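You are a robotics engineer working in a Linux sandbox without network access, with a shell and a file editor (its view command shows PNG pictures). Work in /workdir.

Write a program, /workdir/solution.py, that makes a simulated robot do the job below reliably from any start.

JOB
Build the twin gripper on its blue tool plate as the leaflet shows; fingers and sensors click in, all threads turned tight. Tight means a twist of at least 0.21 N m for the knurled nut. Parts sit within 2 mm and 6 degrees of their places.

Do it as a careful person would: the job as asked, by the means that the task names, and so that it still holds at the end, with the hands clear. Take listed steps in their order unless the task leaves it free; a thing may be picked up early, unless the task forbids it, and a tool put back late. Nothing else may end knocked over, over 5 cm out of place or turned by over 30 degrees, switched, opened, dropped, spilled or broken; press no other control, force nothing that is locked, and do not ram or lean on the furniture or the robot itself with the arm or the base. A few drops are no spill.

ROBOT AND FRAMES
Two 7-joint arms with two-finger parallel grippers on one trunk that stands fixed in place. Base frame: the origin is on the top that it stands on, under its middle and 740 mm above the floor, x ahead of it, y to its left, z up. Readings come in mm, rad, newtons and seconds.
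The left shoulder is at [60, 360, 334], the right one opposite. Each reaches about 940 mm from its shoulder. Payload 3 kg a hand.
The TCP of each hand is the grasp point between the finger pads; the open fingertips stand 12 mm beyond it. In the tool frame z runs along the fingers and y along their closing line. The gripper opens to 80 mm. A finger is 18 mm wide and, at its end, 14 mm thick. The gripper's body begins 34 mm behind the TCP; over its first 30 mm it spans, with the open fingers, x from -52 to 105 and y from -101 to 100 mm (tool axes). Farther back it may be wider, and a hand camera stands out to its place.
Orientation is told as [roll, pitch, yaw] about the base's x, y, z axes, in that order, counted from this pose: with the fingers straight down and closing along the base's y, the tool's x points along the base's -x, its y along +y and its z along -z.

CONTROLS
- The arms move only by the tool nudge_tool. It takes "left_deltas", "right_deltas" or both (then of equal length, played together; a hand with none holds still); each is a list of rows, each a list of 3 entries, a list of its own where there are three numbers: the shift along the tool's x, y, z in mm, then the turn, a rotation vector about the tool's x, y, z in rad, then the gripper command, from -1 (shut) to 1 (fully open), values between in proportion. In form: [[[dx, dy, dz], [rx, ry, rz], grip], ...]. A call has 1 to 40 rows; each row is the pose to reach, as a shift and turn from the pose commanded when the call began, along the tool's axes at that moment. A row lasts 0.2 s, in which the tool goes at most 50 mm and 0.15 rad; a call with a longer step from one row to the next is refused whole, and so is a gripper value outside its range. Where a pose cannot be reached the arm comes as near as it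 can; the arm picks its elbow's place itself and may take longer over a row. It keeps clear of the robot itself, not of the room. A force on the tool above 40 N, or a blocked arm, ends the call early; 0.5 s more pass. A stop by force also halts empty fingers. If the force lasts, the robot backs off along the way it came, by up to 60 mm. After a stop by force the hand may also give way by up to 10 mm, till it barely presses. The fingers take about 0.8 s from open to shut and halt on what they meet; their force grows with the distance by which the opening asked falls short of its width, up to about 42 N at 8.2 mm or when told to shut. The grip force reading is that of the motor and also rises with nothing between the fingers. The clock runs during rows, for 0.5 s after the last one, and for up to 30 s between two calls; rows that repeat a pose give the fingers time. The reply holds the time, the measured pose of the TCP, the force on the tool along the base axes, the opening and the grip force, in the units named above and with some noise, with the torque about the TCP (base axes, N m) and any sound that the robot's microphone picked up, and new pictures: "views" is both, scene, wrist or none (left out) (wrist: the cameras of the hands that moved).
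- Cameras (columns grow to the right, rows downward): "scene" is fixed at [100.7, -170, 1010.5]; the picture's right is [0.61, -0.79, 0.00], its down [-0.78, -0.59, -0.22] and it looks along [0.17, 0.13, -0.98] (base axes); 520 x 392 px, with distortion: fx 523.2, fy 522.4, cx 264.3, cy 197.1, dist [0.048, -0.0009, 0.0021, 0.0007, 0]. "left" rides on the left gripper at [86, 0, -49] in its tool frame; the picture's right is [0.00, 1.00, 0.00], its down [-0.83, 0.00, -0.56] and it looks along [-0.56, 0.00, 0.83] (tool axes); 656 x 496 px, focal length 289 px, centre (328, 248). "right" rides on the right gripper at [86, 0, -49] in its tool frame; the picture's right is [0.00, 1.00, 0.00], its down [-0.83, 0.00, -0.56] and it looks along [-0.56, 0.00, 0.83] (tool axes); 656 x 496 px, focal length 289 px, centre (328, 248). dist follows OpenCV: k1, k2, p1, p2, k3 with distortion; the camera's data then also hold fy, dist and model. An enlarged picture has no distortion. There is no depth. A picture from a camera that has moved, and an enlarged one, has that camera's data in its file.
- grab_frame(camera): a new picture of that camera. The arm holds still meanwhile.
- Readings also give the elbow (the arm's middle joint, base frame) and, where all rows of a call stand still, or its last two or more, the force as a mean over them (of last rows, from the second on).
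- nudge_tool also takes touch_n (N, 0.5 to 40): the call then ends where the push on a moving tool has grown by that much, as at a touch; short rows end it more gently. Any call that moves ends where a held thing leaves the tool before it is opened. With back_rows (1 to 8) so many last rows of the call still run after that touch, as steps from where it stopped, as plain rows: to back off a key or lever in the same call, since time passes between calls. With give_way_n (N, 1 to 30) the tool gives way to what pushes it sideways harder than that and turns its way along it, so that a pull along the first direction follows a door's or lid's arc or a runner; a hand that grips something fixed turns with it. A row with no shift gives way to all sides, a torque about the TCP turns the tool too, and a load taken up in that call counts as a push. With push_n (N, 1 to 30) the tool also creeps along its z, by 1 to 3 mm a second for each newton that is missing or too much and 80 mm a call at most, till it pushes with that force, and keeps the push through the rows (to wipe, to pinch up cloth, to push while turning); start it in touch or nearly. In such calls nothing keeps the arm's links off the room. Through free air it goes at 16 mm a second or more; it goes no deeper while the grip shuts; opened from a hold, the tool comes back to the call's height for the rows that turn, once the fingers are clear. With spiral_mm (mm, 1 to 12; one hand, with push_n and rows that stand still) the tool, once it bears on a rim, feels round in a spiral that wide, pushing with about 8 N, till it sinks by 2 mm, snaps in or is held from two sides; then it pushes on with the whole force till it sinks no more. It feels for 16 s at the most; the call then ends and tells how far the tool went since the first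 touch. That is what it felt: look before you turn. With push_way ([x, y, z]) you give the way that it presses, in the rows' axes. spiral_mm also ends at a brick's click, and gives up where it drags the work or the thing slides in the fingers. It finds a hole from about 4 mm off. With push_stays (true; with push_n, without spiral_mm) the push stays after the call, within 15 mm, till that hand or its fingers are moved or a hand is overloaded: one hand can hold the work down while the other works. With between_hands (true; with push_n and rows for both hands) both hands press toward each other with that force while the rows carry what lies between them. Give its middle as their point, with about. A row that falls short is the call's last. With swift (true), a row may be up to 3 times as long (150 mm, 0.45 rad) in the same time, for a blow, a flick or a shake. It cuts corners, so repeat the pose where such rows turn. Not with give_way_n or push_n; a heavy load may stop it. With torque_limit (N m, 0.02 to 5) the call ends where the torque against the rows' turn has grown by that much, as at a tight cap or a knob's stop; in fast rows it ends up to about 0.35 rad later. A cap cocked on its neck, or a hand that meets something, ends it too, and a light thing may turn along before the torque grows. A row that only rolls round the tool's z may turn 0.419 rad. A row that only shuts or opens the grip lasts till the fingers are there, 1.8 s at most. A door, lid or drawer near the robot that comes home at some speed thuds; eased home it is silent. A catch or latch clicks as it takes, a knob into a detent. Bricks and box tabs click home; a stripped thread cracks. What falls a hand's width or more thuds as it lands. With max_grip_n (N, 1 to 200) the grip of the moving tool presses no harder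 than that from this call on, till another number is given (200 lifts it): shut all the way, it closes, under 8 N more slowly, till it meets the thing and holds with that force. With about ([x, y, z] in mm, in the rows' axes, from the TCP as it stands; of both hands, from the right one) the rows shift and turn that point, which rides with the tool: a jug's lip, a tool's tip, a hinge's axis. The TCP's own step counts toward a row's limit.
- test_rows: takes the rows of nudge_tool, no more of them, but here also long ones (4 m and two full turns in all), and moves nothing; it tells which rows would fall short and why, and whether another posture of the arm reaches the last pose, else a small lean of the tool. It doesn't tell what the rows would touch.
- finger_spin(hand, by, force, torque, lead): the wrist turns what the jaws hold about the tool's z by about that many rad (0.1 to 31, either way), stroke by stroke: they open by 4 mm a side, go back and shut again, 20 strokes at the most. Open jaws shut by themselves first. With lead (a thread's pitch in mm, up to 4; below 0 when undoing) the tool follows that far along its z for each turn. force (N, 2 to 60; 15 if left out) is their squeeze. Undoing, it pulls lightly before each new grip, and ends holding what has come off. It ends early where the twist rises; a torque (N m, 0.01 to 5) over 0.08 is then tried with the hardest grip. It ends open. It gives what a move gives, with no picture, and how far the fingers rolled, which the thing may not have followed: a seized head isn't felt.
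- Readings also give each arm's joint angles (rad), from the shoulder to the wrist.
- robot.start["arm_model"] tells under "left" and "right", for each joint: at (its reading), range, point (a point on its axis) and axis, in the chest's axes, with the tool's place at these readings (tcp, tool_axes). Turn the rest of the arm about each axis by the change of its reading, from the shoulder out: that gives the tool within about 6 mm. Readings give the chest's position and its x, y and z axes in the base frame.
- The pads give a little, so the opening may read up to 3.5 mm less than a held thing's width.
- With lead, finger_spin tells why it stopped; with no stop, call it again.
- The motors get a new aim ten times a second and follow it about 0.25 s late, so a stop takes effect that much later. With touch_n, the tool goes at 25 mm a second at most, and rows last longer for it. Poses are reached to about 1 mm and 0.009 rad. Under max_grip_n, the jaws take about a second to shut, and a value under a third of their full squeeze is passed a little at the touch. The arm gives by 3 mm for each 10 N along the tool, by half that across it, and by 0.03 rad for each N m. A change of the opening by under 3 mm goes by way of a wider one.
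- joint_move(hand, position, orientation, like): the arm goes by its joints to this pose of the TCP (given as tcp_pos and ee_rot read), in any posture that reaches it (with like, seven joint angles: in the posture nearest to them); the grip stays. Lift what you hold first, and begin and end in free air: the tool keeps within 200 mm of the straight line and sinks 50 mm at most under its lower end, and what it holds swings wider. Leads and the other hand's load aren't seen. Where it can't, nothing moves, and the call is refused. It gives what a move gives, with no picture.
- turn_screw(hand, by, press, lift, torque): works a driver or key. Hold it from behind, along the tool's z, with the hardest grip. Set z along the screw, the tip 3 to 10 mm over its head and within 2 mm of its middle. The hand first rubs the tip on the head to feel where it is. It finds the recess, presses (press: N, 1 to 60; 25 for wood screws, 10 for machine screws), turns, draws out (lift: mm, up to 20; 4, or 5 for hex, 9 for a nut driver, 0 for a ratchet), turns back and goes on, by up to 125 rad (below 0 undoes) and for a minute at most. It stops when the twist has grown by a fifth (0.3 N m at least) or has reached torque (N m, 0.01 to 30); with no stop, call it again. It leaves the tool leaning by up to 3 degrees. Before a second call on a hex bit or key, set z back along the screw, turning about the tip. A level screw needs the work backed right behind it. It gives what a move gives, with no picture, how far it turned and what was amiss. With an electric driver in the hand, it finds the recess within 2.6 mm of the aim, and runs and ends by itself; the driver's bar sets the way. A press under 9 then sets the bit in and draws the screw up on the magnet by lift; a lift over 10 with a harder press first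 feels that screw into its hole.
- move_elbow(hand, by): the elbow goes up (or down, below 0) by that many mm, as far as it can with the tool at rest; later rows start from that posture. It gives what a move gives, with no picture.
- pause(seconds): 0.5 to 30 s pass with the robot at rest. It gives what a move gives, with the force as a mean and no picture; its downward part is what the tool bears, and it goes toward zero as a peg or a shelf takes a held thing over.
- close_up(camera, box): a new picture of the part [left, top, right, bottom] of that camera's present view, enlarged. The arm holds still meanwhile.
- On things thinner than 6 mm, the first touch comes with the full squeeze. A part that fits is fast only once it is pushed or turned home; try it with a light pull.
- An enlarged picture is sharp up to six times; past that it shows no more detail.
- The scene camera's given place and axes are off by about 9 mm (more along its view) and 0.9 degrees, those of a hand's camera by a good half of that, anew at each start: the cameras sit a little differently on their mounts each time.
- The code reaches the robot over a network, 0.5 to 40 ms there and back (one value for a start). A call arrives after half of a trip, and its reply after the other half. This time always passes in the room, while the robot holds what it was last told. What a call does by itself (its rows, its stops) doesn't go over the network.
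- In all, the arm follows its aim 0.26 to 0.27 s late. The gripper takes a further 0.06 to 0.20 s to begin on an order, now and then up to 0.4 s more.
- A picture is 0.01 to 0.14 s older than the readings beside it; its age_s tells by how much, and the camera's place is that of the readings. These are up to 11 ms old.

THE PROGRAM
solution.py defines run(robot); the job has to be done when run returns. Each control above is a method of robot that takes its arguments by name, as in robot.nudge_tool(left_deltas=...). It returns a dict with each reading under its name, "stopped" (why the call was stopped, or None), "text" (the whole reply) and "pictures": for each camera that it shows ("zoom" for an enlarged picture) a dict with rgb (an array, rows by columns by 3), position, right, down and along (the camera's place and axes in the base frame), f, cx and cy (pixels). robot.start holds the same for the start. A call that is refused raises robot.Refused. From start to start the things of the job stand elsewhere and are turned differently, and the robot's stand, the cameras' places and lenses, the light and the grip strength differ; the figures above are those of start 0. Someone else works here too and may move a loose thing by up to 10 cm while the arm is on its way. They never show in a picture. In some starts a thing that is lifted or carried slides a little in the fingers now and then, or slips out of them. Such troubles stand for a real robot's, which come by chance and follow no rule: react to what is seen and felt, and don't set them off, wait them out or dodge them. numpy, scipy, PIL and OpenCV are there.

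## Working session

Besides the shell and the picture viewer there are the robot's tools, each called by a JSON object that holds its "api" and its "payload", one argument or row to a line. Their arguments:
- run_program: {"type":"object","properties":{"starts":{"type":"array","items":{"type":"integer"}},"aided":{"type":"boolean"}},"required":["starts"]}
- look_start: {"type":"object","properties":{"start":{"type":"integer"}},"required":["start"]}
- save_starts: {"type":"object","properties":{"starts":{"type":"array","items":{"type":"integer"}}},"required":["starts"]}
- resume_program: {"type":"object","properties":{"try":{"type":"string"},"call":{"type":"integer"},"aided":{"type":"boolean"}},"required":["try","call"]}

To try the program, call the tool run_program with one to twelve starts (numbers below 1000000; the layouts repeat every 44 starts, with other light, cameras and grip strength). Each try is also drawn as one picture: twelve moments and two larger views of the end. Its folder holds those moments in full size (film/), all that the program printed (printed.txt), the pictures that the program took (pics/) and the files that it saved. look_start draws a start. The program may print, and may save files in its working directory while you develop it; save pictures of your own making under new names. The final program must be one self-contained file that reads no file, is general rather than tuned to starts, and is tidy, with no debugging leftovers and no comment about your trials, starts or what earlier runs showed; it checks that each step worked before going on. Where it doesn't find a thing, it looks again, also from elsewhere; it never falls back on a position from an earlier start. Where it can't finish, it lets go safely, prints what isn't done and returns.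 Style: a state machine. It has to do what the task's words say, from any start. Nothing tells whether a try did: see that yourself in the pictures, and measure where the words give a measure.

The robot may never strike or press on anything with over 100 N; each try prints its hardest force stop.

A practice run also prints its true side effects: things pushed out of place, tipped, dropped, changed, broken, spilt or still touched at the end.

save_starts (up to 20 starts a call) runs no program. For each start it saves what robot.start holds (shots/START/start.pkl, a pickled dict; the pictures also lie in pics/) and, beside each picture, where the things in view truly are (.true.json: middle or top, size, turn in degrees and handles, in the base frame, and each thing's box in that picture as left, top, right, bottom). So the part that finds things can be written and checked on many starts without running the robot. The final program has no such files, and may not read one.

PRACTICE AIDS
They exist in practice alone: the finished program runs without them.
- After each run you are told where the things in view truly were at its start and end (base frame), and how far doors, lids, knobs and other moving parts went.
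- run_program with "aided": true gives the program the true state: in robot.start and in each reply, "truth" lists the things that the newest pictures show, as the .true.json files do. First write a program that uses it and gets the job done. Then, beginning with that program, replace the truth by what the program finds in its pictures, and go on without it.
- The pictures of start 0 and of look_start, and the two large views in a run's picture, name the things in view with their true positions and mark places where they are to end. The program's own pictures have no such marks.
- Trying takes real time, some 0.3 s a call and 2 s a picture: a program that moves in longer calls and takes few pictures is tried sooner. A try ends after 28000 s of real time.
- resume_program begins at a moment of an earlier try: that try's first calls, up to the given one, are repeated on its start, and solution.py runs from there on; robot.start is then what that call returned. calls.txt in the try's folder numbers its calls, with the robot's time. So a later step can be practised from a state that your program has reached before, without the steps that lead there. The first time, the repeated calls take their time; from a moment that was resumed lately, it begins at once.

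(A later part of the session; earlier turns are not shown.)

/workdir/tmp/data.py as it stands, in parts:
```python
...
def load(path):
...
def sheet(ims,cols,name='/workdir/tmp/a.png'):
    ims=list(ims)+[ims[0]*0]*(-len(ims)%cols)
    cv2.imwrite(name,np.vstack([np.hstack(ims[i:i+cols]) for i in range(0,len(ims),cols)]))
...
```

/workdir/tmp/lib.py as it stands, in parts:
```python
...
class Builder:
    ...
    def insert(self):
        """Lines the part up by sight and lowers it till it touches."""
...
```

```bash
cd /workdir && grep -n "^==" runs/015_start0/log.txt | head -70; wc -l runs/015_start0/log.txt; sed -n 1,130p runs/015_start0/log.txt | cut -c1-220
```

```text
1:== begin call 1 t=0 real=0
2:== survey call 3 t=3 real=4
3:== calibrate call 23 t=24 real=55
5:== take_stock call 37 t=52 real=103
7:== choose call 37 t=52 real=136
9:== approach call 37 t=52 real=138
11:== grip call 40 t=85 real=178
17:== deliver call 45 t=92 real=190
18:== insert call 46 t=97 real=200
29:== press call 52 t=104 real=222
31:== release call 53 t=106 real=228
36:== choose call 56 t=108 real=233
38:== approach call 56 t=108 real=233
40:== grip call 59 t=114 real=242
46:== deliver call 64 t=122 real=257
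47:== insert call 65 t=126 real=268
58:== press call 71 t=133 real=285
60:== release call 72 t=135 real=291
65:== choose call 75 t=138 real=297
67:== approach call 75 t=138 real=300
69:== grip call 82 t=155 real=325
75:== deliver call 87 t=163 real=344
76:== insert call 88 t=168 real=360
87:== press call 94 t=178 real=389
89:== release call 95 t=179 real=396
94:== choose call 98 t=182 real=403
96:== approach call 98 t=182 real=403
98:== grip call 103 t=196 real=427
104:== deliver call 108 t=204 real=452
106:== recover call 109 t=204 real=457
107:== choose call 111 t=207 real=462
108:== deliver call 111 t=207 real=462
110:== recover call 112 t=207 real=465
111:== choose call 113 t=209 real=466
112:== deliver call 113 t=209 real=466
113:== insert call 115 t=217 real=486
125:== insert call 122 t=224 real=513
132:== insert call 126 t=230 real=534
139:== insert call 130 t=235 real=551
146:== insert call 134 t=241 real=568
153:== insert call 138 t=246 real=581
160:== insert call 142 t=251 real=593
167:== insert call 146 t=256 real=613
175:== recover call 150 t=261 real=625
176:== choose call 152 t=264 real=630
177:== deliver call 152 t=264 real=630
178:== insert call 153 t=265 real=632
190:== insert call 160 t=273 real=657
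197:== insert call 164 t=278 real=667
204:== insert call 168 t=283 real=678
211:== insert call 172 t=288 real=689
218:== insert call 176 t=294 real=701
225:== insert call 180 t=298 real=710
232:== insert call 184 t=304 real=723
240:== recover call 188 t=310 real=739
241:== choose call 190 t=312 real=744
242:== deliver call 190 t=312 real=744
243:== insert call 191 t=314 real=745
255:== insert call 198 t=321 real=765
262:== insert call 202 t=327 real=783
269:== insert call 206 t=330 real=795
276:== insert call 210 t=336 real=811
283:== insert call 214 t=342 real=824
290:== insert call 218 t=348 real=840
297:== insert call 222 t=353 real=856
305:== recover call 226 t=359 real=871
306:== choose call 228 t=361 real=877
307:== deliver call 228 t=361 real=877
308:== insert call 229 t=362 real=879
320:== insert call 236 t=370 real=899
1068 runs/015_start0/log.txt
== begin call 1 t=0 real=0
== survey call 3 t=3 real=4
== calibrate call 23 t=24 real=55
   mounts [('right', '[ 2.23 -1.71 20.98] [-0.2 -0.3 -0.1]'), ('left', '[2.49 2.89 3.51] [-0.2  0.3  0.2]')]
== take_stock call 37 t=52 real=103
   stock [('tool plate', 0.93), ('knurled nut', 0.91), ('knurled nut', 0.89), ('gripper body', 0.85), ('centring bush', 0.85), ('gripper body', 0.85), ('sleeve sensor', 0.84), ('vee finger', 0.84), ('sleeve sensor', 0.84
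== choose call 37 t=52 real=136
   PLAN left centring bush at [ 449. -141.   10.] lean 0 w12 open 25 m0.57 q[ 0.91  0.57  0.    1.89 -0.    0.68  0.39] -> the centring bush on the left m0.42 stroke 0
== approach call 37 t=52 real=138
      fit centring bush [ 0.27 -0.33 -0.01] r=0.90
== grip call 40 t=85 real=178
   mv#40  z74.5  F [ 0.2 -0.2 -0.9] Mz0.02 w25.3 j7 0.39 
   mv#41 {'touch_n': 6} z24.6  F [-0.4  0.5  0. ] Mz-0.01 w25.3 j7 0.39 
   mv#42  z24.8  F [-0.3 -0.6 -0.1] Mz0.04 w10.0 j7 0.39 
   mv#43  z33.1 part-place [ 112.44 -114.6     5.31] F [-0.1 -0.9  0.4] Mz0.01 w10.0 j7 0.40 
   mv#44  z99.8 part-place [ 112.94 -112.9    72.01] F [-0.7  0.3  1.2] Mz-0.01 w10.0 j7 0.39 
== deliver call 45 t=92 real=190
== insert call 46 t=97 real=200
      fit centring bush [ 0.02  0.12  0.   -0.02  0.02  0.  ] r=0.84
      fit centring bush [-1.34  0.09  0.95 -0.06  1.22  0.  ] r=0.85
      fit tool plate [ 0.09 -0.18  0.02] r=0.95
   mv#47  z50.6 part-place [-0.6   0.62 22.81] F [ 0.3 -0.5 -0.8] Mz-0.01 w10.5 j7 -2.09 
   mv#48  z43.2 part-place [ 0.   -0.68 15.41] F [-0.4 -0.2  0.6] Mz0.01 w10.5 j7 -2.09 
      fit centring bush [ 0.12  0.01  0.   -0.01  0.06  0.  ] r=0.60
      fit centring bush [-0.88 -0.    0.66 -0.02  1.15  0.  ] r=0.62
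      fit tool plate [ 0.01 -0.04  0.04] r=0.91
   mv#50  z39.5 part-place [ 0.27  0.57 11.71] F [-0.1  0.6 -0.4] Mz-0.01 w10.5 j7 -2.06 
   mv#51 {'touch_n': 4} z28.6 part-place [0.07 0.47 0.81] F [ 0.2 -0.7  0.9] Mz0.03 w10.5 j7 -2.06 stopped in row 15 (left hand
== press call 52 t=104 real=222
   mv#52 {'touch_n': 10} z28.6 part-place [0.47 0.37 0.81] F [0.7 1.2 0.9] Mz0.01 w10.5 j7 -2.06 stopped in row 7 (left hand)
== release call 53 t=106 real=228
   mv#53  z28.5 part-place [0.47 0.37 0.71] F [-0.4  0.5 -0.3] Mz0.02 w18.5 j7 -2.06 
   mv#54  z84.1  F [-0.7 -0.3  0.2] Mz0.01 w18.5 j7 -2.05 
      fit tool plate [-0.08 -0.22  0.03] r=0.94
      fit centring bush [-0.3   3.33 -0.18] r=0.73
== choose call 56 t=108 real=233
   PLAN left centring bush at [480.  68.  10.] lean 0 w12 open 25 m0.37 q[ 0.61  0.31  0.    2.36 -0.    0.48  0.61] -> the centring bush on the right m0.42 stroke 0
== approach call 56 t=108 real=233
      fit centring bush [ 0.73 -0.25  0.07] r=0.87
== grip call 59 t=114 real=242
   mv#59  z74.9  F [ 0.2  0.1 -0.3] Mz0.00 w24.3 j7 0.61 
   mv#60 {'touch_n': 6} z24.6  F [ 0.  -0.5 -0.3] Mz0.03 w24.3 j7 0.61 
   mv#61  z24.7  F [ 0.1  0.  -0.9] Mz-0.01 w10.7 j7 0.61 
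   mv#62  z32.4 part-place [134.19 197.49   4.7 ] F [-0.5  0.  -0.6] Mz-0.01 w10.7 j7 0.61 
   mv#63  z99.8 part-place [134.14 197.39  72.1 ] F [ 0.3 -0.4 -0.3] Mz0.02 w10.7 j7 0.61 
== deliver call 64 t=122 real=257
== insert call 65 t=126 real=268
      fit centring bush [-0.33  0.13  0.   -0.02  0.02 -0.  ] r=0.82
      fit centring bush [-1.69  0.1   0.87 -0.06  1.42  0.  ] r=0.82
      fit tool plate [-0.04  0.41 -0.18] r=0.93
   mv#66  z50.3 part-place [-0.38 -0.42 22.61] F [-0.9 -0.3 -0.4] Mz0.02 w10.7 j7 -2.00 
   mv#67  z42.8 part-place [-0.58 -0.32 15.11] F [ 0.8  0.2 -0.3] Mz0.00 w10.7 j7 -2.00 
      fit centring bush [ 0.12  0.01  0.   -0.01  0.08 -0.  ] r=0.61
      fit centring bush [-0.86  0.    0.59 -0.02  1.25  0.  ] r=0.62
      fit tool plate [0.06 0.13 0.16] r=0.91
   mv#69  z39.6 part-place [ 0.76  0.79 11.9 ] F [0.9 0.5 0.2] Mz0.04 w10.7 j7 -2.00 
   mv#70 {'touch_n': 4} z27.9 part-place [0.96 0.29 0.2 ] F [0.6 0.4 0.9] Mz-0.03 w10.7 j7 -2.00 stopped in row 17 (left hand
== press call 71 t=133 real=285
   mv#71 {'touch_n': 10} z27.9 part-place [ 0.96 -0.01  0.2 ] F [ 0.   0.  -0.1] Mz-0.03 w10.7 j7 -2.00 stopped in row 7 (left hand)
== release call 72 t=135 real=291
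   mv#72  z27.8 part-place [ 0.96 -0.01  0.1 ] F [ 0.2 -0.2 -0.3] Mz-0.04 w18.5 j7 -2.00 
   mv#73  z83.4  F [-0.3  0.1  0.7] Mz-0.02 w18.5 j7 -1.99 
      fit tool plate [0.13 0.46 0.13] r=0.94
      fit centring bush [ 0.43 -4.25 -0.22] r=0.71
== choose call 75 t=138 real=297
   PLAN right gripper body at [379. 147.  29.] lean 0 w46 open 59 m0.88 q[ 1.05  0.43 -0.    2.1   0.    0.62 -2.15] -> the gripper body on the left m0.96 stroke 0
== approach call 75 t=138 real=300
      fit gripper body [-0.08 -0.26  0.11] r=0.91
== grip call 82 t=155 real=325
   mv#82  z91.9  F [-0.9  0.1  0.7] Mz0.03 w58.6 j7 -2.16 
   mv#83 {'touch_n': 6} z40.6  F [-0.4 -0.6  0.5] Mz0.04 w58.6 j7 -2.18 
   mv#84  z40.9  F [-0.1 -0.1  0. ] Mz-0.01 w46.0 j7 -2.17 
   mv#85  z49.7 part-place [ 17.16 169.78  -3.2 ] F [ 0.1  0.1 -2.6] Mz0.02 w46.0 j7 -2.17 
   mv#86  z116.2 part-place [ 15.86 169.68  63.3 ] F [ 0.8 -0.2 -3. ] Mz0.02 w46.0 j7 -2.15 
== deliver call 87 t=163 real=344
== insert call 88 t=168 real=360
      fit gripper body [ 0.02  0.85 -0.05 -0.12  0.35  0.06] r=0.91
      fit gripper body [ 0.43  0.8  -0.54 -0.26 -0.24  0.02] r=0.90
      fit tool plate [-0.74  0.76 -0.25] r=0.94
   mv#89  z81.4 part-place [ 0.22  0.66 28.57] F [-0.6 -0.6 -2.3] Mz-0.01 w46.0 j7 0.79 
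   mv#90  z73.4 part-place [ 1.99 -0.02 20.57] F [ 0.   0.9 -2.2] Mz-0.01 w46.0 j7 0.78 
      fit gripper body [-0.05  0.03 -0.04  0.02  0.17 -0.02] r=0.92
      fit gripper body [ 0.42  0.05 -0.56  0.04 -0.53 -0.04] r=0.90
      fit tool plate [-0.03  0.22 -0.01] r=0.94
   mv#92  z70.5 part-place [-1.17 -0.3  17.63] F [-1.1 -0.8 -0.9] Mz-0.02 w46.0 j7 0.79 
   mv#93 {'touch_n': 4} z53.2 part-place [-1.81 -0.63  0.33] F [ 0.4 -0.2 -2.2] Mz0.02 w46.0 j7 0.78 stopped in row 27 (right han
== press call 94 t=178 real=389
   mv#94 {'touch_n': 10} z52.2 part-place [-1.6  -0.46 -0.67] F [-0.2  0.5 -1.9] Mz-0.02 w46.0 j7 0.76 stopped in row 7 (right hand
== release call 95 t=179 real=396
   mv#95  z52.2 part-place [-1.28 -0.54 -0.67] F [-0.5 -0.1  0.1] Mz0.00 w52.6 j7 0.79 
   mv#96  z107.5  F [ 0.  -0.6 -0.1] Mz0.02 w52.6 j7 0.79 
      fit tool plate [-0.49 -0.35  0.22] r=0.94
      fit gripper body [-0.03 -8.22 -0.63] r=0.91
== choose call 98 t=182 real=403
   PLAN left gripper body at [139. 127.  29.] lean 0 w46 open 59 m0.23 q[ 2.53  0.23 -1.34  2.69 -2.61 -0.45 -2.06] -> the gripper body on the right m0.95 stroke 0
== approach call 98 t=182 real=403
      fit gripper body [ 0.79 -0.34  0.13] r=0.88
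== grip call 103 t=196 real=427
   mv#103  z91.1  F [-0.4  0.3  0.2] Mz0.01 w58.7 j7 -2.19 
   mv#104 {'touch_n': 6} z40.5  F [ 0.6  0.2 -0.7] Mz-0.01 w58.7 j7 -2.62 
   mv#105  z40.7  F [0.3 0.1 0.4] Mz0.01 w45.6 j7 -2.62 
   mv#106  z49.3 part-place [-231.45  244.42   -3.4 ] F [ 0.2  0.8 -2.4] Mz0.00 w45.6 j7 -2.54 
   mv#107  z117.7 part-place [-231.85  245.72   65.  ] F [-0.2  0.6 -1.8] Mz0.01 w45.6 j7 -2.02 
== deliver call 108 t=204 real=452
   !! deliver: the left arm refused to move: it found no way there; nothing moved
== recover call 109 t=204 real=457
== choose call 111 t=207 real=462
== deliver call 111 t=207 real=462
   !! deliver: the left arm refused to move: it found no way there; nothing moved
== recover call 112 t=207 real=465
== choose call 113 t=209 real=466
== deliver call 113 t=209 real=466
== insert call 115 t=217 real=486
      fit gripper body [-0.4   0.21 -0.01  0.06  0.35 -0.01] r=0.45
      fit gripper body [ 18.81   0.37  -9.58  -0.07 -10.73  -0.01] r=0.37
      fit tool plate [ 0.74 -0.77  0.35] r=0.91
   mv#116  z82.8 part-place [-0.05 -0.02 30.06] F [-0.5  0.2 -1.1] Mz-0.01 w45.5 j7 -1.99 
   mv#117  z73.5 part-place [-0.26 -0.14 20.76] F [ 0.8 -0.3 -1.3] Mz0.01 w45.5 j7 -1.99 
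      fit gripper body [ 0.01  0.06 -0.01  0.08  0.22 -0.01] r=0.43
      fit gripper body [13.51  0.17 -5.17 -0.06 -6.88  0.09] r=0.33
      fit tool plate [-0.   -0.02 -0.01] r=0.89
   mv#119  z71.8 part-place [-0.18  0.23 19.08] F [-2.  -0.6 -3. ] Mz0.03 w45.5 j7 -2.00 
   mv#120 {'touch_n': 4} z64.3 part-place [ 0.12  0.38 11.58] F [-0.1  0.6 -1.4] Mz0.01 w45.5 j7 -2.00 stopped in row 13 (left hand
   mv#121  z73.7 part-place [ 0.43  0.1  20.98] F [ 0.2  0.2 -1.2] Mz-0.01 w45.5 j7 -2.00 
== insert call 122 t=224 real=513
      fit gripper body [ 0.04  0.   -0.01  0.06  0.1  -0.01] r=0.45
      fit gripper body [14.4   0.12 -5.82 -0.09 -7.83  0.08] r=0.33
      fit tool plate [0.36 0.17 0.24] r=0.89
   mv#123  z70.7 part-place [-0.37  0.26 18.04] F [ 0.3  0.1 -2.1] Mz-0.02 w45.5 j7 -1.99 
   mv#124 {'touch_n': 4} z64.0 part-place [ 0.12 -0.07 11.34] F [-0.2  0.9 -0.9] Mz0.00 w45.5 j7 -2.00 stopped in row 13 (left hand
```

```bash
cd /workdir && cat tmp/data.py; cat tmp/mont.py; grep -n "!!\|PLAN\|LOST" runs/015_start0/log.txt | cut -c1-220; python - <<'E'
import pickle
L=pickle.load(open('runs/015_start0/log.pkl','rb'))
for i in list(range(100,117)):
    n,kw,r,t=L[i]
    if isinstance(r,str): print(i,n,t,'REF',r, {k:v for k,v in kw.items() if 'deltas' not in k}); continue
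    print(i,n,t,r.get('t'),r.get('left_tcp_pos'),r.get('left_ee_rot'),r.get('left_joint angles'),r.get('left_grip_width'),r.get('stopped'))
E
```

```text
import sys,pickle,glob,time; sys.path.insert(0,'/workdir')
import numpy as np,cv2
src=''.join(open(f).read() for f in sorted(glob.glob('/workdir/src/*.py')))
open('/workdir/tmp/lib.py','w').write(src)
from lib import *
np.set_printoptions(suppress=True, precision=2, linewidth=200)
KINDS_BY_NAME={k.name:k for k in (PLATE,BUSH,BODY,NUT,SENSOR,VEE,FLAT)}
class Fake:
    Refused=Exception
def load(path):
    log=pickle.load(open(f'/workdir/runs/{path}/log.pkl','rb'))
    f=Fake(); f.start=log[0][2]; arms={s:Arm(f,s) for s in('left','right')}; arms['left'].other,arms['right'].other=arms['right'],arms['left']
    views=[];T={}
    for i,(name,kw,r,tag) in enumerate(log):
        if not isinstance(r,dict): continue
        for t in r.get('truth') or []: T[t['name'],tuple(t['centre'])]=t
        if 'left_tcp_pos' in r:
            for a in arms.values(): a.read(r)
        if name in('grab_frame','close_up'):
            p=dict(list(r['pictures'].values())[0]); p['rgb']=cv2.imdecode(np.frombuffer(p['rgb'],np.uint8),1)
            v=View(p,arms[kw['camera']]); v.tag=tag; v.truth=r.get('truth'); v.n=i; views.append(v)
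    return arms,views,list(T.values())
def true_pose(t):
    k=KINDS_BY_NAME[t['name']]
    return shift(t['centre'][0],t['centre'][1],t['foot_top_z'][0])@turn(np.radians(t['yaw'])*Z)@k.rests[0]
def overlay(v,items,at=None,size=None,out=240,others=()):
    im=v.rgb[:,:,::-1]
    if at is None: M=np.array([[1,0,0],[0,1,0.]]); dim=(656,496)
    else:
        u=v.project([at])[0]; s=out/(size*v.scale(np.array(at))); M=np.array([[s,0,out/2-s*u[0]],[0,s,out/2-s*u[1]]]); dim=(out,out)
    im=cv2.warpAffine(im,M,dim,flags=cv2.INTER_CUBIC)
    for k,pose in items:
        e=v.edges_of(k,pose,others)
        for u in v.project(carry(pose,e[:,:3]))@M[:,:2].T+M[:,2]: cv2.circle(im,tuple((u*16).round().astype(int)),10,(255,0,255),-1,cv2.LINE_AA,4)
    return im[::-1,::-1].copy()
def sheet(ims,cols,name='/workdir/tmp/a.png'):
    ims=list(ims)+[ims[0]*0]*(-len(ims)%cols)
    cv2.imwrite(name,np.vstack([np.hstack(ims[i:i+cols]) for i in range(0,len(ims),cols)]))
SETS=['013_start0','013_start30']+[f'014_start{s}' for s in (19,21,38,12,4,40,47,13,16,46)]
import sys,cv2,numpy as np
# usage: mont.py out cols flip scale files...
out,cols,flip,sc=sys.argv[1],int(sys.argv[2]),int(sys.argv[3]),float(sys.argv[4]); fs=sys.argv[5:]
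ims=[]
for f in fs:
    im=cv2.imread(f)
    if flip: im=im[::-1,::-1]
    im=cv2.resize(im,None,fx=sc,fy=sc,interpolation=cv2.INTER_AREA if sc<1 else cv2.INTER_CUBIC).copy()
    cv2.putText(im,f.split('/')[-1][:-4],(3,14),0,0.45,(0,255,255),1)
    ims.append(im)
h=max(i.shape[0] for i in ims); w=max(i.shape[1] for i in ims)
rows=-(-len(ims)//cols); M=np.zeros((rows*h,cols*w,3),np.uint8)
for k,i in enumerate(ims): M[k//cols*h:k//cols*h+i.shape[0],k%cols*w:k%cols*w+i.shape[1]]=i
cv2.imwrite(out,M)
8:   PLAN left centring bush at [ 449. -141.   10.] lean 0 w12 open 25 m0.57 q[ 0.91  0.57  0.    1.89 -0.    0.68  0.39] -> the centring bush on the left m0.42 stroke 0
37:   PLAN left centring bush at [480.  68.  10.] lean 0 w12 open 25 m0.37 q[ 0.61  0.31  0.    2.36 -0.    0.48  0.61] -> the centring bush on the right m0.42 stroke 0
66:   PLAN right gripper body at [379. 147.  29.] lean 0 w46 open 59 m0.88 q[ 1.05  0.43 -0.    2.1   0.    0.62 -2.15] -> the gripper body on the left m0.96 stroke 0
95:   PLAN left gripper body at [139. 127.  29.] lean 0 w46 open 59 m0.23 q[ 2.53  0.23 -1.34  2.69 -2.61 -0.45 -2.06] -> the gripper body on the right m0.95 stroke 0
105:   !! deliver: the left arm refused to move: it found no way there; nothing moved
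109:   !! deliver: the left arm refused to move: it found no way there; nothing moved
174:   !! insert: the gripper body on the right does not go in
239:   !! insert: the gripper body on the right does not go in
304:   !! insert: the gripper body on the right does not go in
369:   !! insert: the gripper body on the right does not go in
434:   !! insert: the gripper body on the right does not go in
499:   !! insert: the gripper body on the right does not go in
564:   !! insert: the gripper body on the right does not go in
629:   !! insert: the gripper body on the right does not go in
699:   !! insert: the gripper body on the right does not go in
765:   !! insert: the gripper body on the right does not go in
830:   !! insert: the gripper body on the right does not go in
895:   !! insert: the gripper body on the right does not go in
961:   !! insert: the gripper body on the right does not go in
974:   LOST gripper body [406. 218.  49.]
978:   PLAN left gripper body at [406. 209.  29.] lean 0 w46 open 59 m0.86 q[ 0.34 -0.05  0.    2.83  0.    0.36 -1.23] -> the gripper body on the right m0.95 stroke 0
1007:   PLAN right knurled nut at [259. 120.   8.] lean 0 w28 open 41 m1.00 q[ 1.18  0.33 -0.    2.33  0.    0.48 -0.92] -> the knurled nut on the left m0.36 stroke 60
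1059:   !! all
1068:   !! filled 4 picks 6 t=904 real=2263
100 joint_move approach 191.3 [463.2, 471.1, 221.8] [-0.037, 0.529, -1.914] [0.227, -0.276, -0.4, 2.709, -1.0, 0.709, -1.283] 58.7 None
101 joint_move approach 195.7 [114.1, 116.9, 115.7] [0.002, -0.002, 0.374] [2.489, 0.211, -1.285, 2.683, -2.658, -0.445, -1.998] 58.7 None
102 grab_frame approach None None None None None None
103 nudge_tool grip 196.9 [114.0, 116.8, 91.2] [0.001, 0.003, 0.382] [2.239, 0.257, -1.075, 2.705, -2.492, -0.384, -2.194] 58.7 None
104 nudge_tool grip 200.0 [114.1, 118.0, 40.6] [0.001, 0.003, 0.382] [1.686, 0.316, -0.595, 2.758, -2.154, -0.215, -2.623] 58.7 None
105 nudge_tool grip 201.7 [114.4, 117.2, 40.8] [0.001, 0.005, 0.382] [1.686, 0.319, -0.597, 2.754, -2.155, -0.218, -2.623] 45.6 None
106 nudge_tool grip 203.0 [114.6, 116.7, 49.4] [0.001, 0.005, 0.382] [1.803, 0.311, -0.7, 2.745, -2.211, -0.257, -2.545] 45.6 None
107 nudge_tool grip 204.4 [114.2, 118.0, 117.8] [0.001, 0.005, 0.382] [2.529, 0.209, -1.335, 2.69, -2.644, -0.45, -2.016] 45.6 None
108 joint_move deliver REF it found no way there; nothing moved {'hand': 'left', 'position': [507.5747756758332, -18.37812944037961, 265.5467376608906], 'orientation': [-0.8183003752093614, 0.5014854119409509, 2.2476346204042947], 'like': [1.71694948042316, 0.18174417148231775, -0.8938739404700784, 2.2451281379678916, -1.2236969982785373, 0.7147203441395837, -2.0009430860114867]}
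109 pause recover 206.3 [114.1, 118.1, 117.4] [0.001, 0.005, 0.382] [2.525, 0.209, -1.333, 2.691, -2.642, -0.449, -2.019] 45.6 None
110 nudge_tool recover 207.2 [113.1, 118.5, 130.7] [0.001, 0.005, 0.382] [2.704, 0.176, -1.484, 2.681, -2.74, -0.478, -1.897] 45.6 None
111 joint_move deliver REF it found no way there; nothing moved {'hand': 'left', 'position': [545.7009220448199, -21.06157589373288, 214.56101280830757], 'orientation': [-0.709763719689921, 0.5422330354347049, 2.4717009222884596], 'like': [1.5497417189532505, 0.40792912236011497, -0.8042780037551346, 2.1275723357781278, -0.997752606717089, 0.6060911954515502, -1.9546137050494963]}
112 pause recover 209.1 [113.2, 118.6, 130.7] [0.001, 0.005, 0.382] [2.704, 0.176, -1.484, 2.681, -2.74, -0.478, -1.899] 45.6 None
113 joint_move deliver 213.7 [568.2, 14.4, 288.1] [-1.166, 0.393, 1.887] [1.77, 0.267, -1.077, 2.227, -1.676, 0.651, -1.936] 45.5 None
114 joint_move deliver 216.7 [346.4, -128.2, 92.2] [0.0, -0.002, -3.028] [1.056, 0.438, -0.016, 2.161, 0.014, 0.545, -1.998] 45.5 None
115 grab_frame insert None None None None None None
116 nudge_tool insert 217.9 [346.8, -128.9, 82.4] [0.002, -0.002, -3.021] [1.054, 0.463, -0.012, 2.154, 0.016, 0.525, -1.991] 45.5 None
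```

```bash
cd /workdir && ls runs/015_start0/pics | head -40 | tr '\n' ' '; python - <<'E'
import sys; sys.path.insert(0,'tmp')
from data import *
arms,views,T=load('015_start0')
vs={v.n:v for v in views}
sheet([vs[n].rgb[::-1,::-1,::-1] for n in (88,91,115,118)],2)
for t in vs[115].truth: print(t['name'],t['centre'],t.get('yaw'),t.get('foot_top_z'),t.get('size'))
E
```

```text
000_left.json 000_left.png 000_right.json 000_right.png 000_scene.json 000_scene.png 006_left.json 006_left.png 008_left.json 008_left.png 010_left.json 010_left.png 012_left.json 012_left.png 015_left.json 015_left.png 019_right.json 019_right.png 021_right.json 021_right.png 023_right.json 023_right.png 026_right.json 026_right.png 028_zoom.json 028_zoom.png 031_zoom.json 031_zoom.png 033_zoom.json 033_zoom.png 038_zoom.json 038_zoom.png 041_zoom.json 041_zoom.png 044_zoom.json 044_zoom.png 048_left.json 048_left.png 057_left.json 057_left.png tool plate [329.0, -79.0, 14.0] -83.0 [0.0, 27.0] [180.0, 120.0, 27.0]
centring bush [335.0, -26.0, 13.0] 110.0 [3.0, 22.0] [12.0, 12.0, 19.0]
gripper body [319.0, -131.0, 71.0] -83.0 [40.0, 103.0] [46.0, 82.0, 58.0]
centring bush [347.0, -129.0, 13.0] 23.0 [3.0, 22.0] [12.0, 12.0, 19.0]
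gripper body [308.0, -29.0, 41.0] -83.0 [12.0, 70.0] [46.0, 82.0, 58.0]
knurled nut [113.0, -68.0, 8.0] -145.0 [0.0, 16.0] [28.0, 28.0, 16.0]
vee finger [297.0, -308.0, 27.0] -135.0 [0.0, 53.0] [16.0, 16.0, 53.0]
flat finger [475.0, -211.0, 27.0] 79.0 [0.0, 53.0] [16.0, 16.0, 53.0]
sleeve sensor [199.0, -53.0, 29.0] 160.0 [0.0, 58.0] [17.0, 17.0, 58.0]
knurled nut [259.0, 119.0, 8.0] -48.0 [0.0, 16.0] [28.0, 28.0, 16.0]
vee finger [287.0, -414.0, 27.0] -153.0 [0.0, 53.0] [16.0, 16.0, 53.0]
flat finger [124.0, -11.0, 27.0] 6.0 [0.0, 53.0] [16.0, 16.0, 53.0]
sleeve sensor [196.0, -305.0, 29.0] 109.0 [0.0, 58.0] [17.0, 17.0, 58.0]
leaflet [612.0, -107.0, 133.0] -90.0 [0.0, 265.0] [420.0, 193.0, 265.0]
```

View /workdir/tmp/a.png

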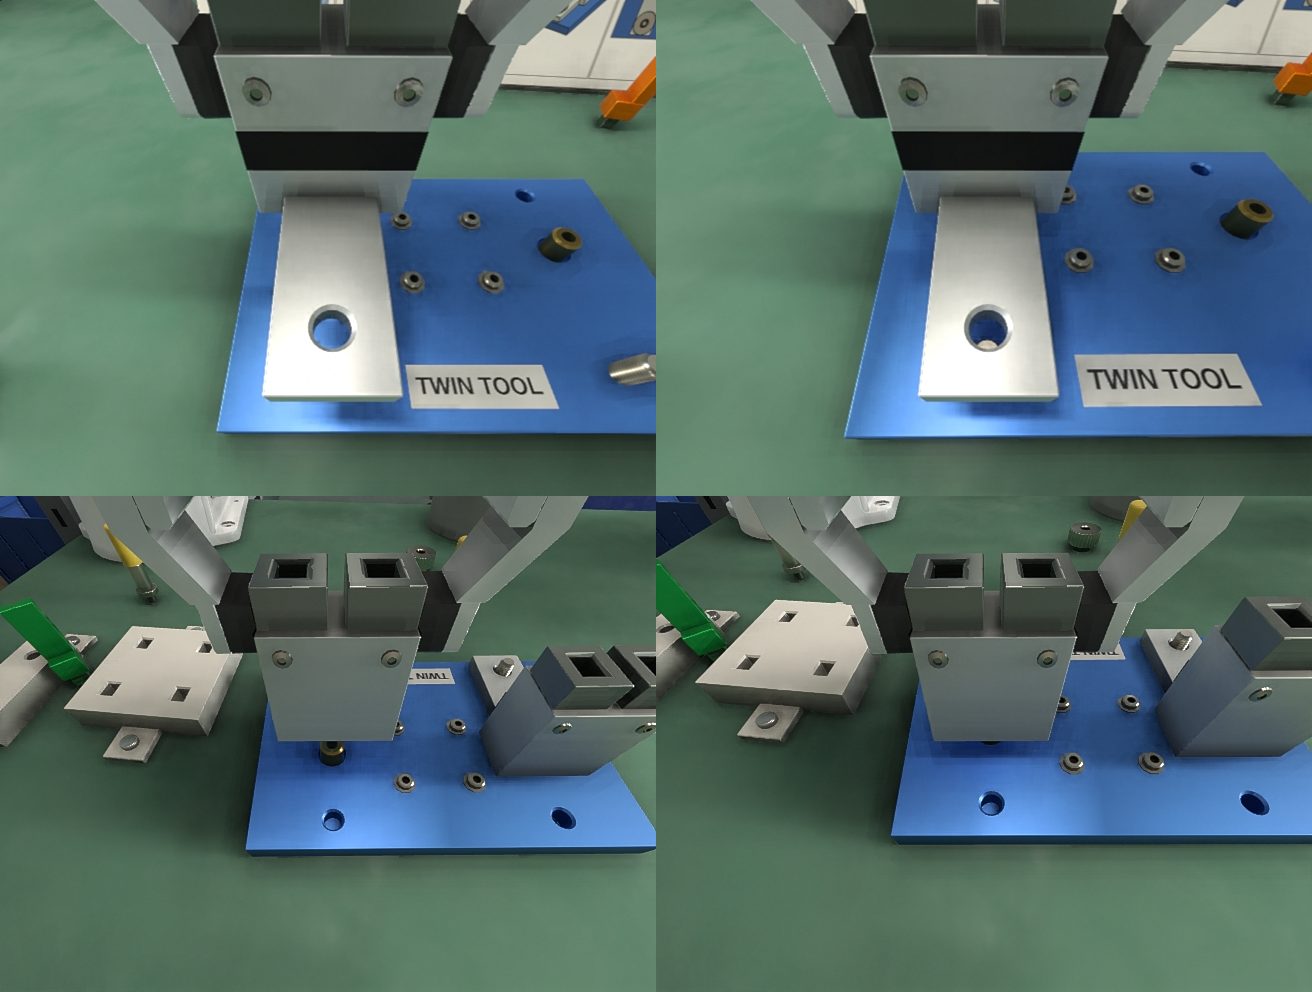

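```bash
cd /workdir && sed -n 962,1068p runs/015_start0/log.txt | cut -c1-200; echo; sed -n 1,60p runs/015_start12/log.txt | cut -c1-200 | grep -v "fit\|mv#"; python - <<'E'
import pickle
L=pickle.load(open('runs/015_start12/log.pkl','rb'))
k=0
for i,(n,kw,r,t) in enumerate(L):
    if isinstance(r,str):
        k+=1
        if k<4:
            p=L[i-1][2]
            print(i,'from',p.get('right_tcp_pos'),p.get('right_ee_rot'),p.get('right_joint angles'), 'left',p.get('left_tcp_pos'))
            print('   REF',r, {k:([round(x,2) for x in v] if isinstance(v,list) else v) for k,v in kw.items() if 'deltas' not in k})
E
```

```text
== recover call 606 t=814 real=2102
== choose call 608 t=817 real=2108
== deliver call 608 t=817 real=2110
== set_down call 609 t=822 real=2116
      fit gripper body [-0.41  0.05 -0.    0.01  0.14  0.01] r=0.21
      fit gripper body [ 0.93  0.01 -2.11  0.    1.38  0.01] r=0.23
   mv#610  z48.5 part-place [ 1.32 -1.27  8.93] F [-0.2  1.8  4.6] Mz0.03 w46.0 j7 -0.27 
   mv#611 {'touch_n': 2.5} z48.0 part-place [ 1.42 -1.15  8.39] F [-0.5 -0.3 -0.6] Mz-0.01 w46.0 j7 -0.27 stopped in row 3 (left hand)
   mv#612  z48.2 part-place [ 0.76 -1.79  8.69] F [-0.8 -0.1  0.2] Mz-0.03 w59.0 j7 -0.28 
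   mv#613  z122.6  F [ 0.2  0.5 -0.9] Mz0.03 w59.0 j7 -0.36 
      fit gripper body [ 0.9  -0.18 -0.74] r=0.01
      fit gripper body [-4.42 -2.32 -1.24] r=0.25
   LOST gripper body [406. 218.  49.]
== choose call 615 t=827 real=2123
== find call 615 t=827 real=2123
== choose call 621 t=835 real=2133
   PLAN left gripper body at [406. 209.  29.] lean 0 w46 open 59 m0.86 q[ 0.34 -0.05  0.    2.83  0.    0.36 -1.23] -> the gripper body on the right m0.95 stroke 0
== approach call 621 t=835 real=2134
      fit gripper body [ 0.44 -0.19  0.07] r=0.90
== grip call 624 t=842 real=2139
   mv#624  z90.9  F [ 0.2 -0.8 -0.3] Mz0.00 w59.0 j7 -1.24 
   mv#625 {'touch_n': 6} z40.3  F [ 0.5  1.  -0.8] Mz0.03 w59.0 j7 -1.22 
   mv#626  z40.7  F [ 0.   0.3 -0.5] Mz0.01 w46.0 j7 -1.22 
   mv#627  z48.3 part-place [110.31 374.13  -4.4 ] F [ 0.5 -0.5 -2.7] Mz0.00 w46.0 j7 -1.22 
   mv#628  z115.4 part-place [109.81 374.87  62.7 ] F [-0.3  0.2 -2.4] Mz-0.04 w46.0 j7 -1.23 
== deliver call 629 t=850 real=2146
== insert call 632 t=855 real=2151
      fit gripper body [-0.78  0.17 -0.07  0.1   0.34 -0.  ] r=0.92
      fit gripper body [-0.39  0.17 -0.33  0.29  0.25 -0.  ] r=0.93
      fit tool plate [-1.15  0.12 -0.27] r=0.92
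   mv#633  z81.3 part-place [-0.4  -0.11 28.71] F [-0.4  0.6 -1.8] Mz-0.02 w46.0 j7 -2.08 
   mv#634  z73.5 part-place [-1.2   0.59 20.91] F [-0.1 -0.1 -2.7] Mz0.04 w46.0 j7 -2.07 
      fit gripper body [ 0.11 -0.01 -0.05  0.14  0.1  -0.03] r=0.93
      fit gripper body [ 0.39 -0.   -0.25  0.26 -0.02 -0.03] r=0.93
      fit tool plate [-0.2   0.12  0.01] r=0.91
   mv#636  z70.8 part-place [ 1.24 -0.25 18.2 ] F [-0.5  0.1 -2.4] Mz-0.04 w46.0 j7 -2.08 
   mv#637 {'touch_n': 4} z52.9 part-place [ 0.85 -0.57  0.3 ] F [ 0.  -0.3 -2.2] Mz-0.01 w46.0 j7 -2.07 stopped in row 26 (left hand
== press call 638 t=865 real=2167
   mv#638 {'touch_n': 10} z52.8 part-place [ 0.95 -0.57  0.2 ] F [-0.1 -0.3 -2. ] Mz-0.01 w46.0 j7 -2.07 stopped in row 6 (left hand)
== release call 639 t=867 real=2172
   mv#639  z52.7 part-place [ 0.95 -0.57  0.1 ] F [ 0.1 -0.4  0.6] Mz-0.01 w52.7 j7 -2.07 
   mv#640  z107.6  F [0.6 0.3 0. ] Mz0.00 w52.7 j7 -2.07 
      fit tool plate [ 0.01 -0.39  0.11] r=0.93
      fit gripper body [  0.32 -10.97   0.03] r=0.90
== choose call 642 t=870 real=2176
   PLAN right knurled nut at [259. 120.   8.] lean 0 w28 open 41 m1.00 q[ 1.18  0.33 -0.    2.33  0.    0.48 -0.92] -> the knurled nut on the left m0.36 stroke 60
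== approach call 642 t=870 real=2178
      fit knurled nut [-0.61 -0.13  0.06] r=0.89
== grip call 648 t=884 real=2201
   mv#648  z70.9  F [-0.1 -0.8  0.2] Mz0.00 w40.6 j7 -0.89 
   mv#649 {'touch_n': 6} z19.5  F [0.4 0.5 0.2] Mz-0.04 w40.6 j7 -0.88 
   mv#650  z19.6  F [-0.1  0.  -0.4] Mz0.00 w26.7 j7 -0.88 
   mv#651  z26.7 part-place [ 12.52 152.91 -12.9 ] F [-0.5  0.2 -1. ] Mz0.00 w26.7 j7 -0.88 
   mv#652  z95.1 part-place [ 11.22 152.31  55.5 ] F [ 0.4 -0.6 -1.9] Mz-0.06 w26.7 j7 -0.89 
== deliver call 653 t=892 real=2219
== insert call 654 t=895 real=2226
      fit knurled nut [-0.31  0.39 -0.02 -0.02 -0.25 -0.  ] r=0.80
      fit knurled nut [ 2.53  0.23 -1.47 -0.02  0.05 -0.  ] r=0.79
      fit tool plate [ 0.27 -0.37 -0.21] r=0.90
   mv#655  z60.7 part-place [ 0.26 -0.06 21.03] F [-0.6  0.5 -0.1] Mz0.01 w26.7 j7 -2.54 
   mv#656  z53.1 part-place [ 0.26 -0.06 13.43] F [-0.5  0.4 -0.2] Mz-0.03 w26.7 j7 -2.54 
      fit knurled nut [-0.21  0.02 -0.02 -0.   -0.23 -0.  ] r=0.71
      fit knurled nut [ 5.98  0.19 -2.41  0.    5.5  -0.  ] r=0.56
      fit tool plate [0.55 0.   0.2 ] r=0.89
   mv#658  z49.0 part-place [0.02 0.17 9.45] F [0.1 0.6 0. ] Mz-0.03 w26.7 j7 -2.54 
   mv#659 {'touch_n': 4} z46.4 part-place [-0.28  0.07  6.85] F [-1.1 -2.1 -0.6] Mz-0.03 w26.7 j7 -2.54 stopped in row 5 (right hand
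== screw call 660 t=900 real=2247
   mv#660 {'push_n': 6, 'torque_limit': 0.15} z45.9 part-place [-0.91  0.75  6.35] F [-0.6 -4.2  4.6] Mz-0.02 w26.7 j7 -1.68 
   mv#661  z45.9 part-place [-0.91  0.75  6.35] F [ 1.  -2.2  0.9] Mz0.01 w26.7 j7 -1.68 
   mv#662  z45.9 part-place [-1.2   1.46  6.35] F [-0.7  0.1 -0.1] Mz0.00 w34.5 j7 -1.68 
Traceback (most recent call last):
  File "solution.py", line 1857, in run
    b.run()
    ~~~~~^^
  File "solution.py", line 1436, in run
    state = self.step(state)
  File "solution.py", line 1815, in step
    nxt = step0(state)
  File "solution.py", line 1440, in step
    return state()
  File "solution.py", line 1701, in screw
    arm.move(start, roll=0.4)
    ~~~~~~~~^^^^^^^^^^^^^^^^^
  File "solution.py", line 1831, in move
    ok = move0(arm, goal, opening, **kw)
  File "solution.py", line 824, in move
    self.read(self.robot.nudge_tool(**{f'{self.side}_deltas': rows}, **options))
              ~~~~~~~~~~~~~~~~~~~~~^^^^^^^^^^^^^^^^^^^^^^^^^^^^^^^^^^^^^^^^^^^^
  File "solution.py", line 1787, in call
    reply = getattr(self.robot, name)(**kw)
Refused: row 1 steps farther than a row can; nothing moved

   !! all
    reply = getattr(self.robot, name)(**kw)
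    return self._answer()
           ~~~~~~~~~~~~^^
Refused: row 1 steps farther than a row can; nothing moved

   !! filled 4 picks 6 t=904 real=2263

== begin call 1 t=0 real=0
== survey call 3 t=3 real=4
== calibrate call 23 t=26 real=57
   mounts [('right', '[ 2.75 -2.51 -4.04] [-0.4  0.2 -0.3]'), ('left', '[-1.16 -6.5  -6.28] [0.5 0.1 0.1]')]
== take_stock call 37 t=54 real=103
   stock [('tool plate', 0.93), ('knurled nut', 0.88), ('knurled nut', 0.88), ('gripper body', 0.83), ('centring bush', 0.81), ('vee finger', 0.8), ('vee finger', 0.81), ('centring bush', 0.8), ('grip
== choose call 37 t=54 real=137
   PLAN left centring bush at [ 191. -210.   10.] lean 0 w12 open 25 m0.42 q[ 1.34  0.46  0.    2.09 -0.    0.59 -0.75] -> the centring bush on the left m0.42 stroke 0
== approach call 37 t=54 real=140
== grip call 40 t=87 real=181
== deliver call 45 t=95 real=193
== insert call 46 t=98 real=203
== insert call 53 t=105 real=225
== insert call 57 t=110 real=237
== insert call 61 t=114 real=247
== press call 64 t=120 real=263
== release call 65 t=122 real=269
== choose call 68 t=125 real=274
   PLAN right centring bush at [156. -66.  10.] lean 0 w12 open 25 m0.16 q[ 0.65  0.31  0.73  2.48  2.67 -0.47  1.78] -> the centring bush on the right m0.42 stroke 0
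== approach call 68 t=125 real=275
79 from [155.9, -65.6, 100.2] [0.004, -0.004, -3.14] [0.761, 0.291, 0.592, 2.464, 2.779, -0.464, 1.658] left [287.4, 756.8, 368.5]
   REF it found no way there; nothing moved {'hand': 'right', 'position': [323.83, 23.46, 62.0], 'orientation': [0.0, -0.0, 0.22], 'like': [0.97, 0.32, -0.0, 2.5, 0.0, 0.32, 0.74]}
82 from [156.4, -65.9, 130.3] [0.004, -0.002, -3.14] [0.661, 0.218, 0.67, 2.457, 2.876, -0.532, 1.548] left [287.5, 756.7, 368.6]
   REF it found no way there; nothing moved {'hand': 'right', 'position': [324.62, 23.64, 61.77], 'orientation': [0.0, -0.0, 0.22], 'like': [0.97, 0.32, -0.0, 2.5, 0.0, 0.32, 0.74]}
84 from [156.3, -65.9, 130.2] [0.004, -0.004, -3.14] [0.66, 0.218, 0.67, 2.457, 2.876, -0.532, 1.548] left [287.4, 756.7, 368.6]
   REF it found no way there; nothing moved {'hand': 'right', 'position': [324.62, 23.64, 61.77], 'orientation': [0.0, -0.0, 0.22], 'like': [0.97, 0.32, -0.0, 2.5, 0.0, 0.32, 0.74]}
```

```bash
cd /workdir && sed -n 9,62p runs/015_start12/log.txt | cut -c1-160; python - <<'E'
import pickle
L=pickle.load(open('runs/015_start0/log.pkl','rb'))
print(L[51][2]['text']); print(L[660][2]['text'])
E
```

```text
== approach call 37 t=54 real=140
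      fit centring bush [0.75 0.48 0.03] r=0.90
== grip call 40 t=87 real=181
   mv#40  z75.3  F [ 0.5 -0.5 -0.1] Mz0.02 w25.0 j7 -0.73 
   mv#41 {'touch_n': 6} z24.3  F [0.  0.3 0.7] Mz0.03 w25.0 j7 -0.72 
   mv#42  z24.3  F [ 0.4 -0.2  0. ] Mz-0.03 w10.9 j7 -0.72 
   mv#43  z33.1 part-place [-154.6 -131.2    5.8] F [-0.3 -0.7  0.2] Mz0.01 w10.9 j7 -0.72 
   mv#44  z101.0 part-place [-155.3 -129.6   73.7] F [-0.1  0.   0.4] Mz-0.02 w10.9 j7 -0.72 
== deliver call 45 t=95 real=193
== insert call 46 t=98 real=203
      fit centring bush [-0.86  0.17 -0.   -0.01 -0.   -0.  ] r=0.84
      fit centring bush [-2.19  0.09  0.65 -0.01  1.86 -0.  ] r=0.86
      fit tool plate [-0.17 -0.11  0.14] r=0.94
   mv#47  z50.1 part-place [-0.16  0.22 22.77] F [0.  0.1 0.1] Mz0.01 w10.9 j7 1.22 
   mv#48  z42.6 part-place [-0.16  0.52 15.27] F [ 0.1  0.  -1. ] Mz-0.04 w10.9 j7 1.22 
      fit centring bush [ 0.34  0.18  0.   -0.01  0.02 -0.  ] r=0.55
      fit centring bush [-1.89  0.1   1.19 -0.02  2.82 -0.  ] r=0.59
      fit tool plate [ 0.35  0.37 -0.02] r=0.92
   mv#50  z40.6 part-place [-0.41 -0.51 12.17] F [0.8 0.4 0.4] Mz-0.01 w10.9 j7 1.28 
   mv#51 {'touch_n': 4} z35.5 part-place [ 0.19 -0.61  7.07] F [0.4 0.  0.9] Mz0.01 w10.9 j7 1.28 stopped in row 8 (left hand)
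   mv#52  z42.2 part-place [-0.96 -0.82 13.77] F [-0.2 -1.   0.1] Mz0.00 w10.9 j7 1.28 
== insert call 53 t=105 real=225
      fit centring bush [ 0.09  0.13  0.   -0.01 -0.01 -0.  ] r=0.59
      fit centring bush [-1.06 -0.05 -2.35  0.    9.41  0.  ] r=0.34
      fit tool plate [-0.1  -0.33 -0.07] r=0.91
   mv#54  z41.3 part-place [ 0.89  0.33 12.94] F [ 0.2 -0.2 -0.4] Mz-0.01 w10.9 j7 1.28 
   mv#55 {'touch_n': 4} z34.9 part-place [0.99 0.33 6.54] F [-0.3  0.   0.1] Mz0.03 w10.9 j7 1.28 stopped in row 10 (left hand
   mv#56  z43.1 part-place [ 0.68  0.38 14.74] F [-0.3  0.1  0.7] Mz0.00 w10.9 j7 1.28 
== insert call 57 t=110 real=237
      fit centring bush [-0.13  0.01  0.    0.01 -0.03 -0.  ] r=0.59
      fit centring bush [-1.06 -0.13 -2.38  0.02  9.74  0.01] r=0.35
      fit tool plate [-0.    0.23  0.05] r=0.92
   mv#58  z40.2 part-place [-0.13 -0.82 11.82] F [ 0.2 -0.2 -0.7] Mz-0.02 w10.9 j7 1.29 
   mv#59 {'touch_n': 4} z36.1 part-place [ 0.56 -1.37  7.72] F [-0.1  0.8 -0.3] Mz0.02 w10.9 j7 1.29 stopped in row 8 (left hand)
   mv#60  z43.2 part-place [-0.24 -1.47 14.82] F [-0.2  0.   0.2] Mz-0.01 w10.9 j7 1.29 
== insert call 61 t=114 real=247
      fit centring bush [ 0.02  0.03  0.    0.   -0.02 -0.  ] r=0.60
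      fit centring bush [ 0.82  0.19 -3.47 -0.09 10.48  0.  ] r=0.34
      fit tool plate [ 0.09 -0.22 -0.  ] r=0.91
   mv#62  z40.5 part-place [ 0.86  1.5  12.09] F [ 0.7  0.3 -0.8] Mz0.00 w10.9 j7 1.28 
   mv#63 {'touch_n': 4} z27.8 part-place [ 0.65  0.85 -0.6 ] F [ 0.7 -1.4  0.4] Mz0.02 w10.9 j7 1.28 stopped in row 18 (left hand
== press call 64 t=120 real=263
   mv#64 {'touch_n': 10} z27.6 part-place [ 1.35  0.55 -0.8 ] F [-1.  -0.4  0.9] Mz0.00 w10.9 j7 1.28 stopped in row 7 (left hand)
== release call 65 t=122 real=269
   mv#65  z27.6 part-place [ 1.4   0.4  -0.82] F [-0.5 -0.2  0.2] Mz0.01 w18.7 j7 1.28 
   mv#66  z83.1  F [0.1 0.  1.2] Mz-0.05 w18.7 j7 1.27 
      fit tool plate [-0.33  0.14 -0.04] r=0.93
      fit centring bush [ 0.02  0.25 -0.57] r=0.65
== choose call 68 t=125 real=274
   PLAN right centring bush at [156. -66.  10.] lean 0 w12 open 25 m0.16 q[ 0.65  0.31  0.73  2.48  2.67 -0.47  1.78] -> the centring bush on the right m0.42 st
== approach call 68 t=125 real=275
      fit centring bush [-0.04 -0.52  0.02] r=0.91
== grip call 74 t=139 real=299
   mv#74  z74.8  F [ 0.2  1.2 -0.2] Mz-0.01 w25.2 j7 1.84 
t: 103.6
left_tcp_pos: [334.4, -25.8, 28.2]
left_ee_rot: [-0.003, 0.007, -3.026]
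left_force: [0.2, -0.7, 0.9]
left_moment: [0.03, 0.01, 0.03]
left_grip_width: 10.5
left_grasp_force: 42.2
left_joint angles: [0.967, 0.436, -0.012, 2.449, -0.012, 0.257, -2.061]
left_elbow: [178.3, 189.2, 584.1]
right_tcp_pos: [288.9, -755.6, 368.8]
right_ee_rot: [-0.002, 0.002, -0.25]
right_force: [0.5, -0.4, 0.2]
right_moment: [0.0, -0.01, 0.0]
right_grip_width: 0.0
right_grasp_force: 21.5
right_joint angles: [-1.014, -0.3, -0.028, 2.299, -0.012, 1.143, -0.787]
right_elbow: [50.7, -347.7, 658.5]
left joints allow a turn about the tool's z of: [2.443, -4.887]
chest position: [0.0, 0.0, 333.9]
chest axes: [[1.0, 0.0, 0.0], [0.0, 1.0, 0.0], [0.0, 0.0, 1.0]]
stopped in row 15 (left hand): the force on the tool changed by as much as was asked; the commanded pose now lies on the row's line, as far along as the tool got
t: 902.1
left_tcp_pos: [287.1, 756.7, 368.5]
left_ee_rot: [-0.002, 0.0, 0.251]
left_force: [0.5, 0.1, -1.1]
left_moment: [0.01, -0.03, 0.01]
left_grip_width: 52.7
left_grasp_force: 0.1
left_joint angles: [-1.038, -0.298, -0.012, 2.299, -0.003, 1.143, -0.798]
left_elbow: [49.5, 345.5, 659.8]
right_tcp_pos: [248.1, -33.7, 45.7]
right_ee_rot: [-0.006, 0.007, 2.566]
right_force: [-0.6, -4.2, 4.6]
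right_moment: [-0.15, 0.12, -0.02]
right_grip_width: 26.7
right_grasp_force: 42.6
right_joint angles: [1.267, 0.243, -0.159, 2.765, 0.23, 0.136, -1.681]
right_elbow: [118.2, -215.4, 618.7]
right joints allow a turn about the tool's z of: [4.538, -2.967]
chest position: [0.0, 0.0, 333.9]
chest axes: [[1.0, 0.0, 0.0], [0.0, 1.0, 0.0], [0.0, 0.0, 1.0]]
stops so far: 31, the hardest at 44 N
```

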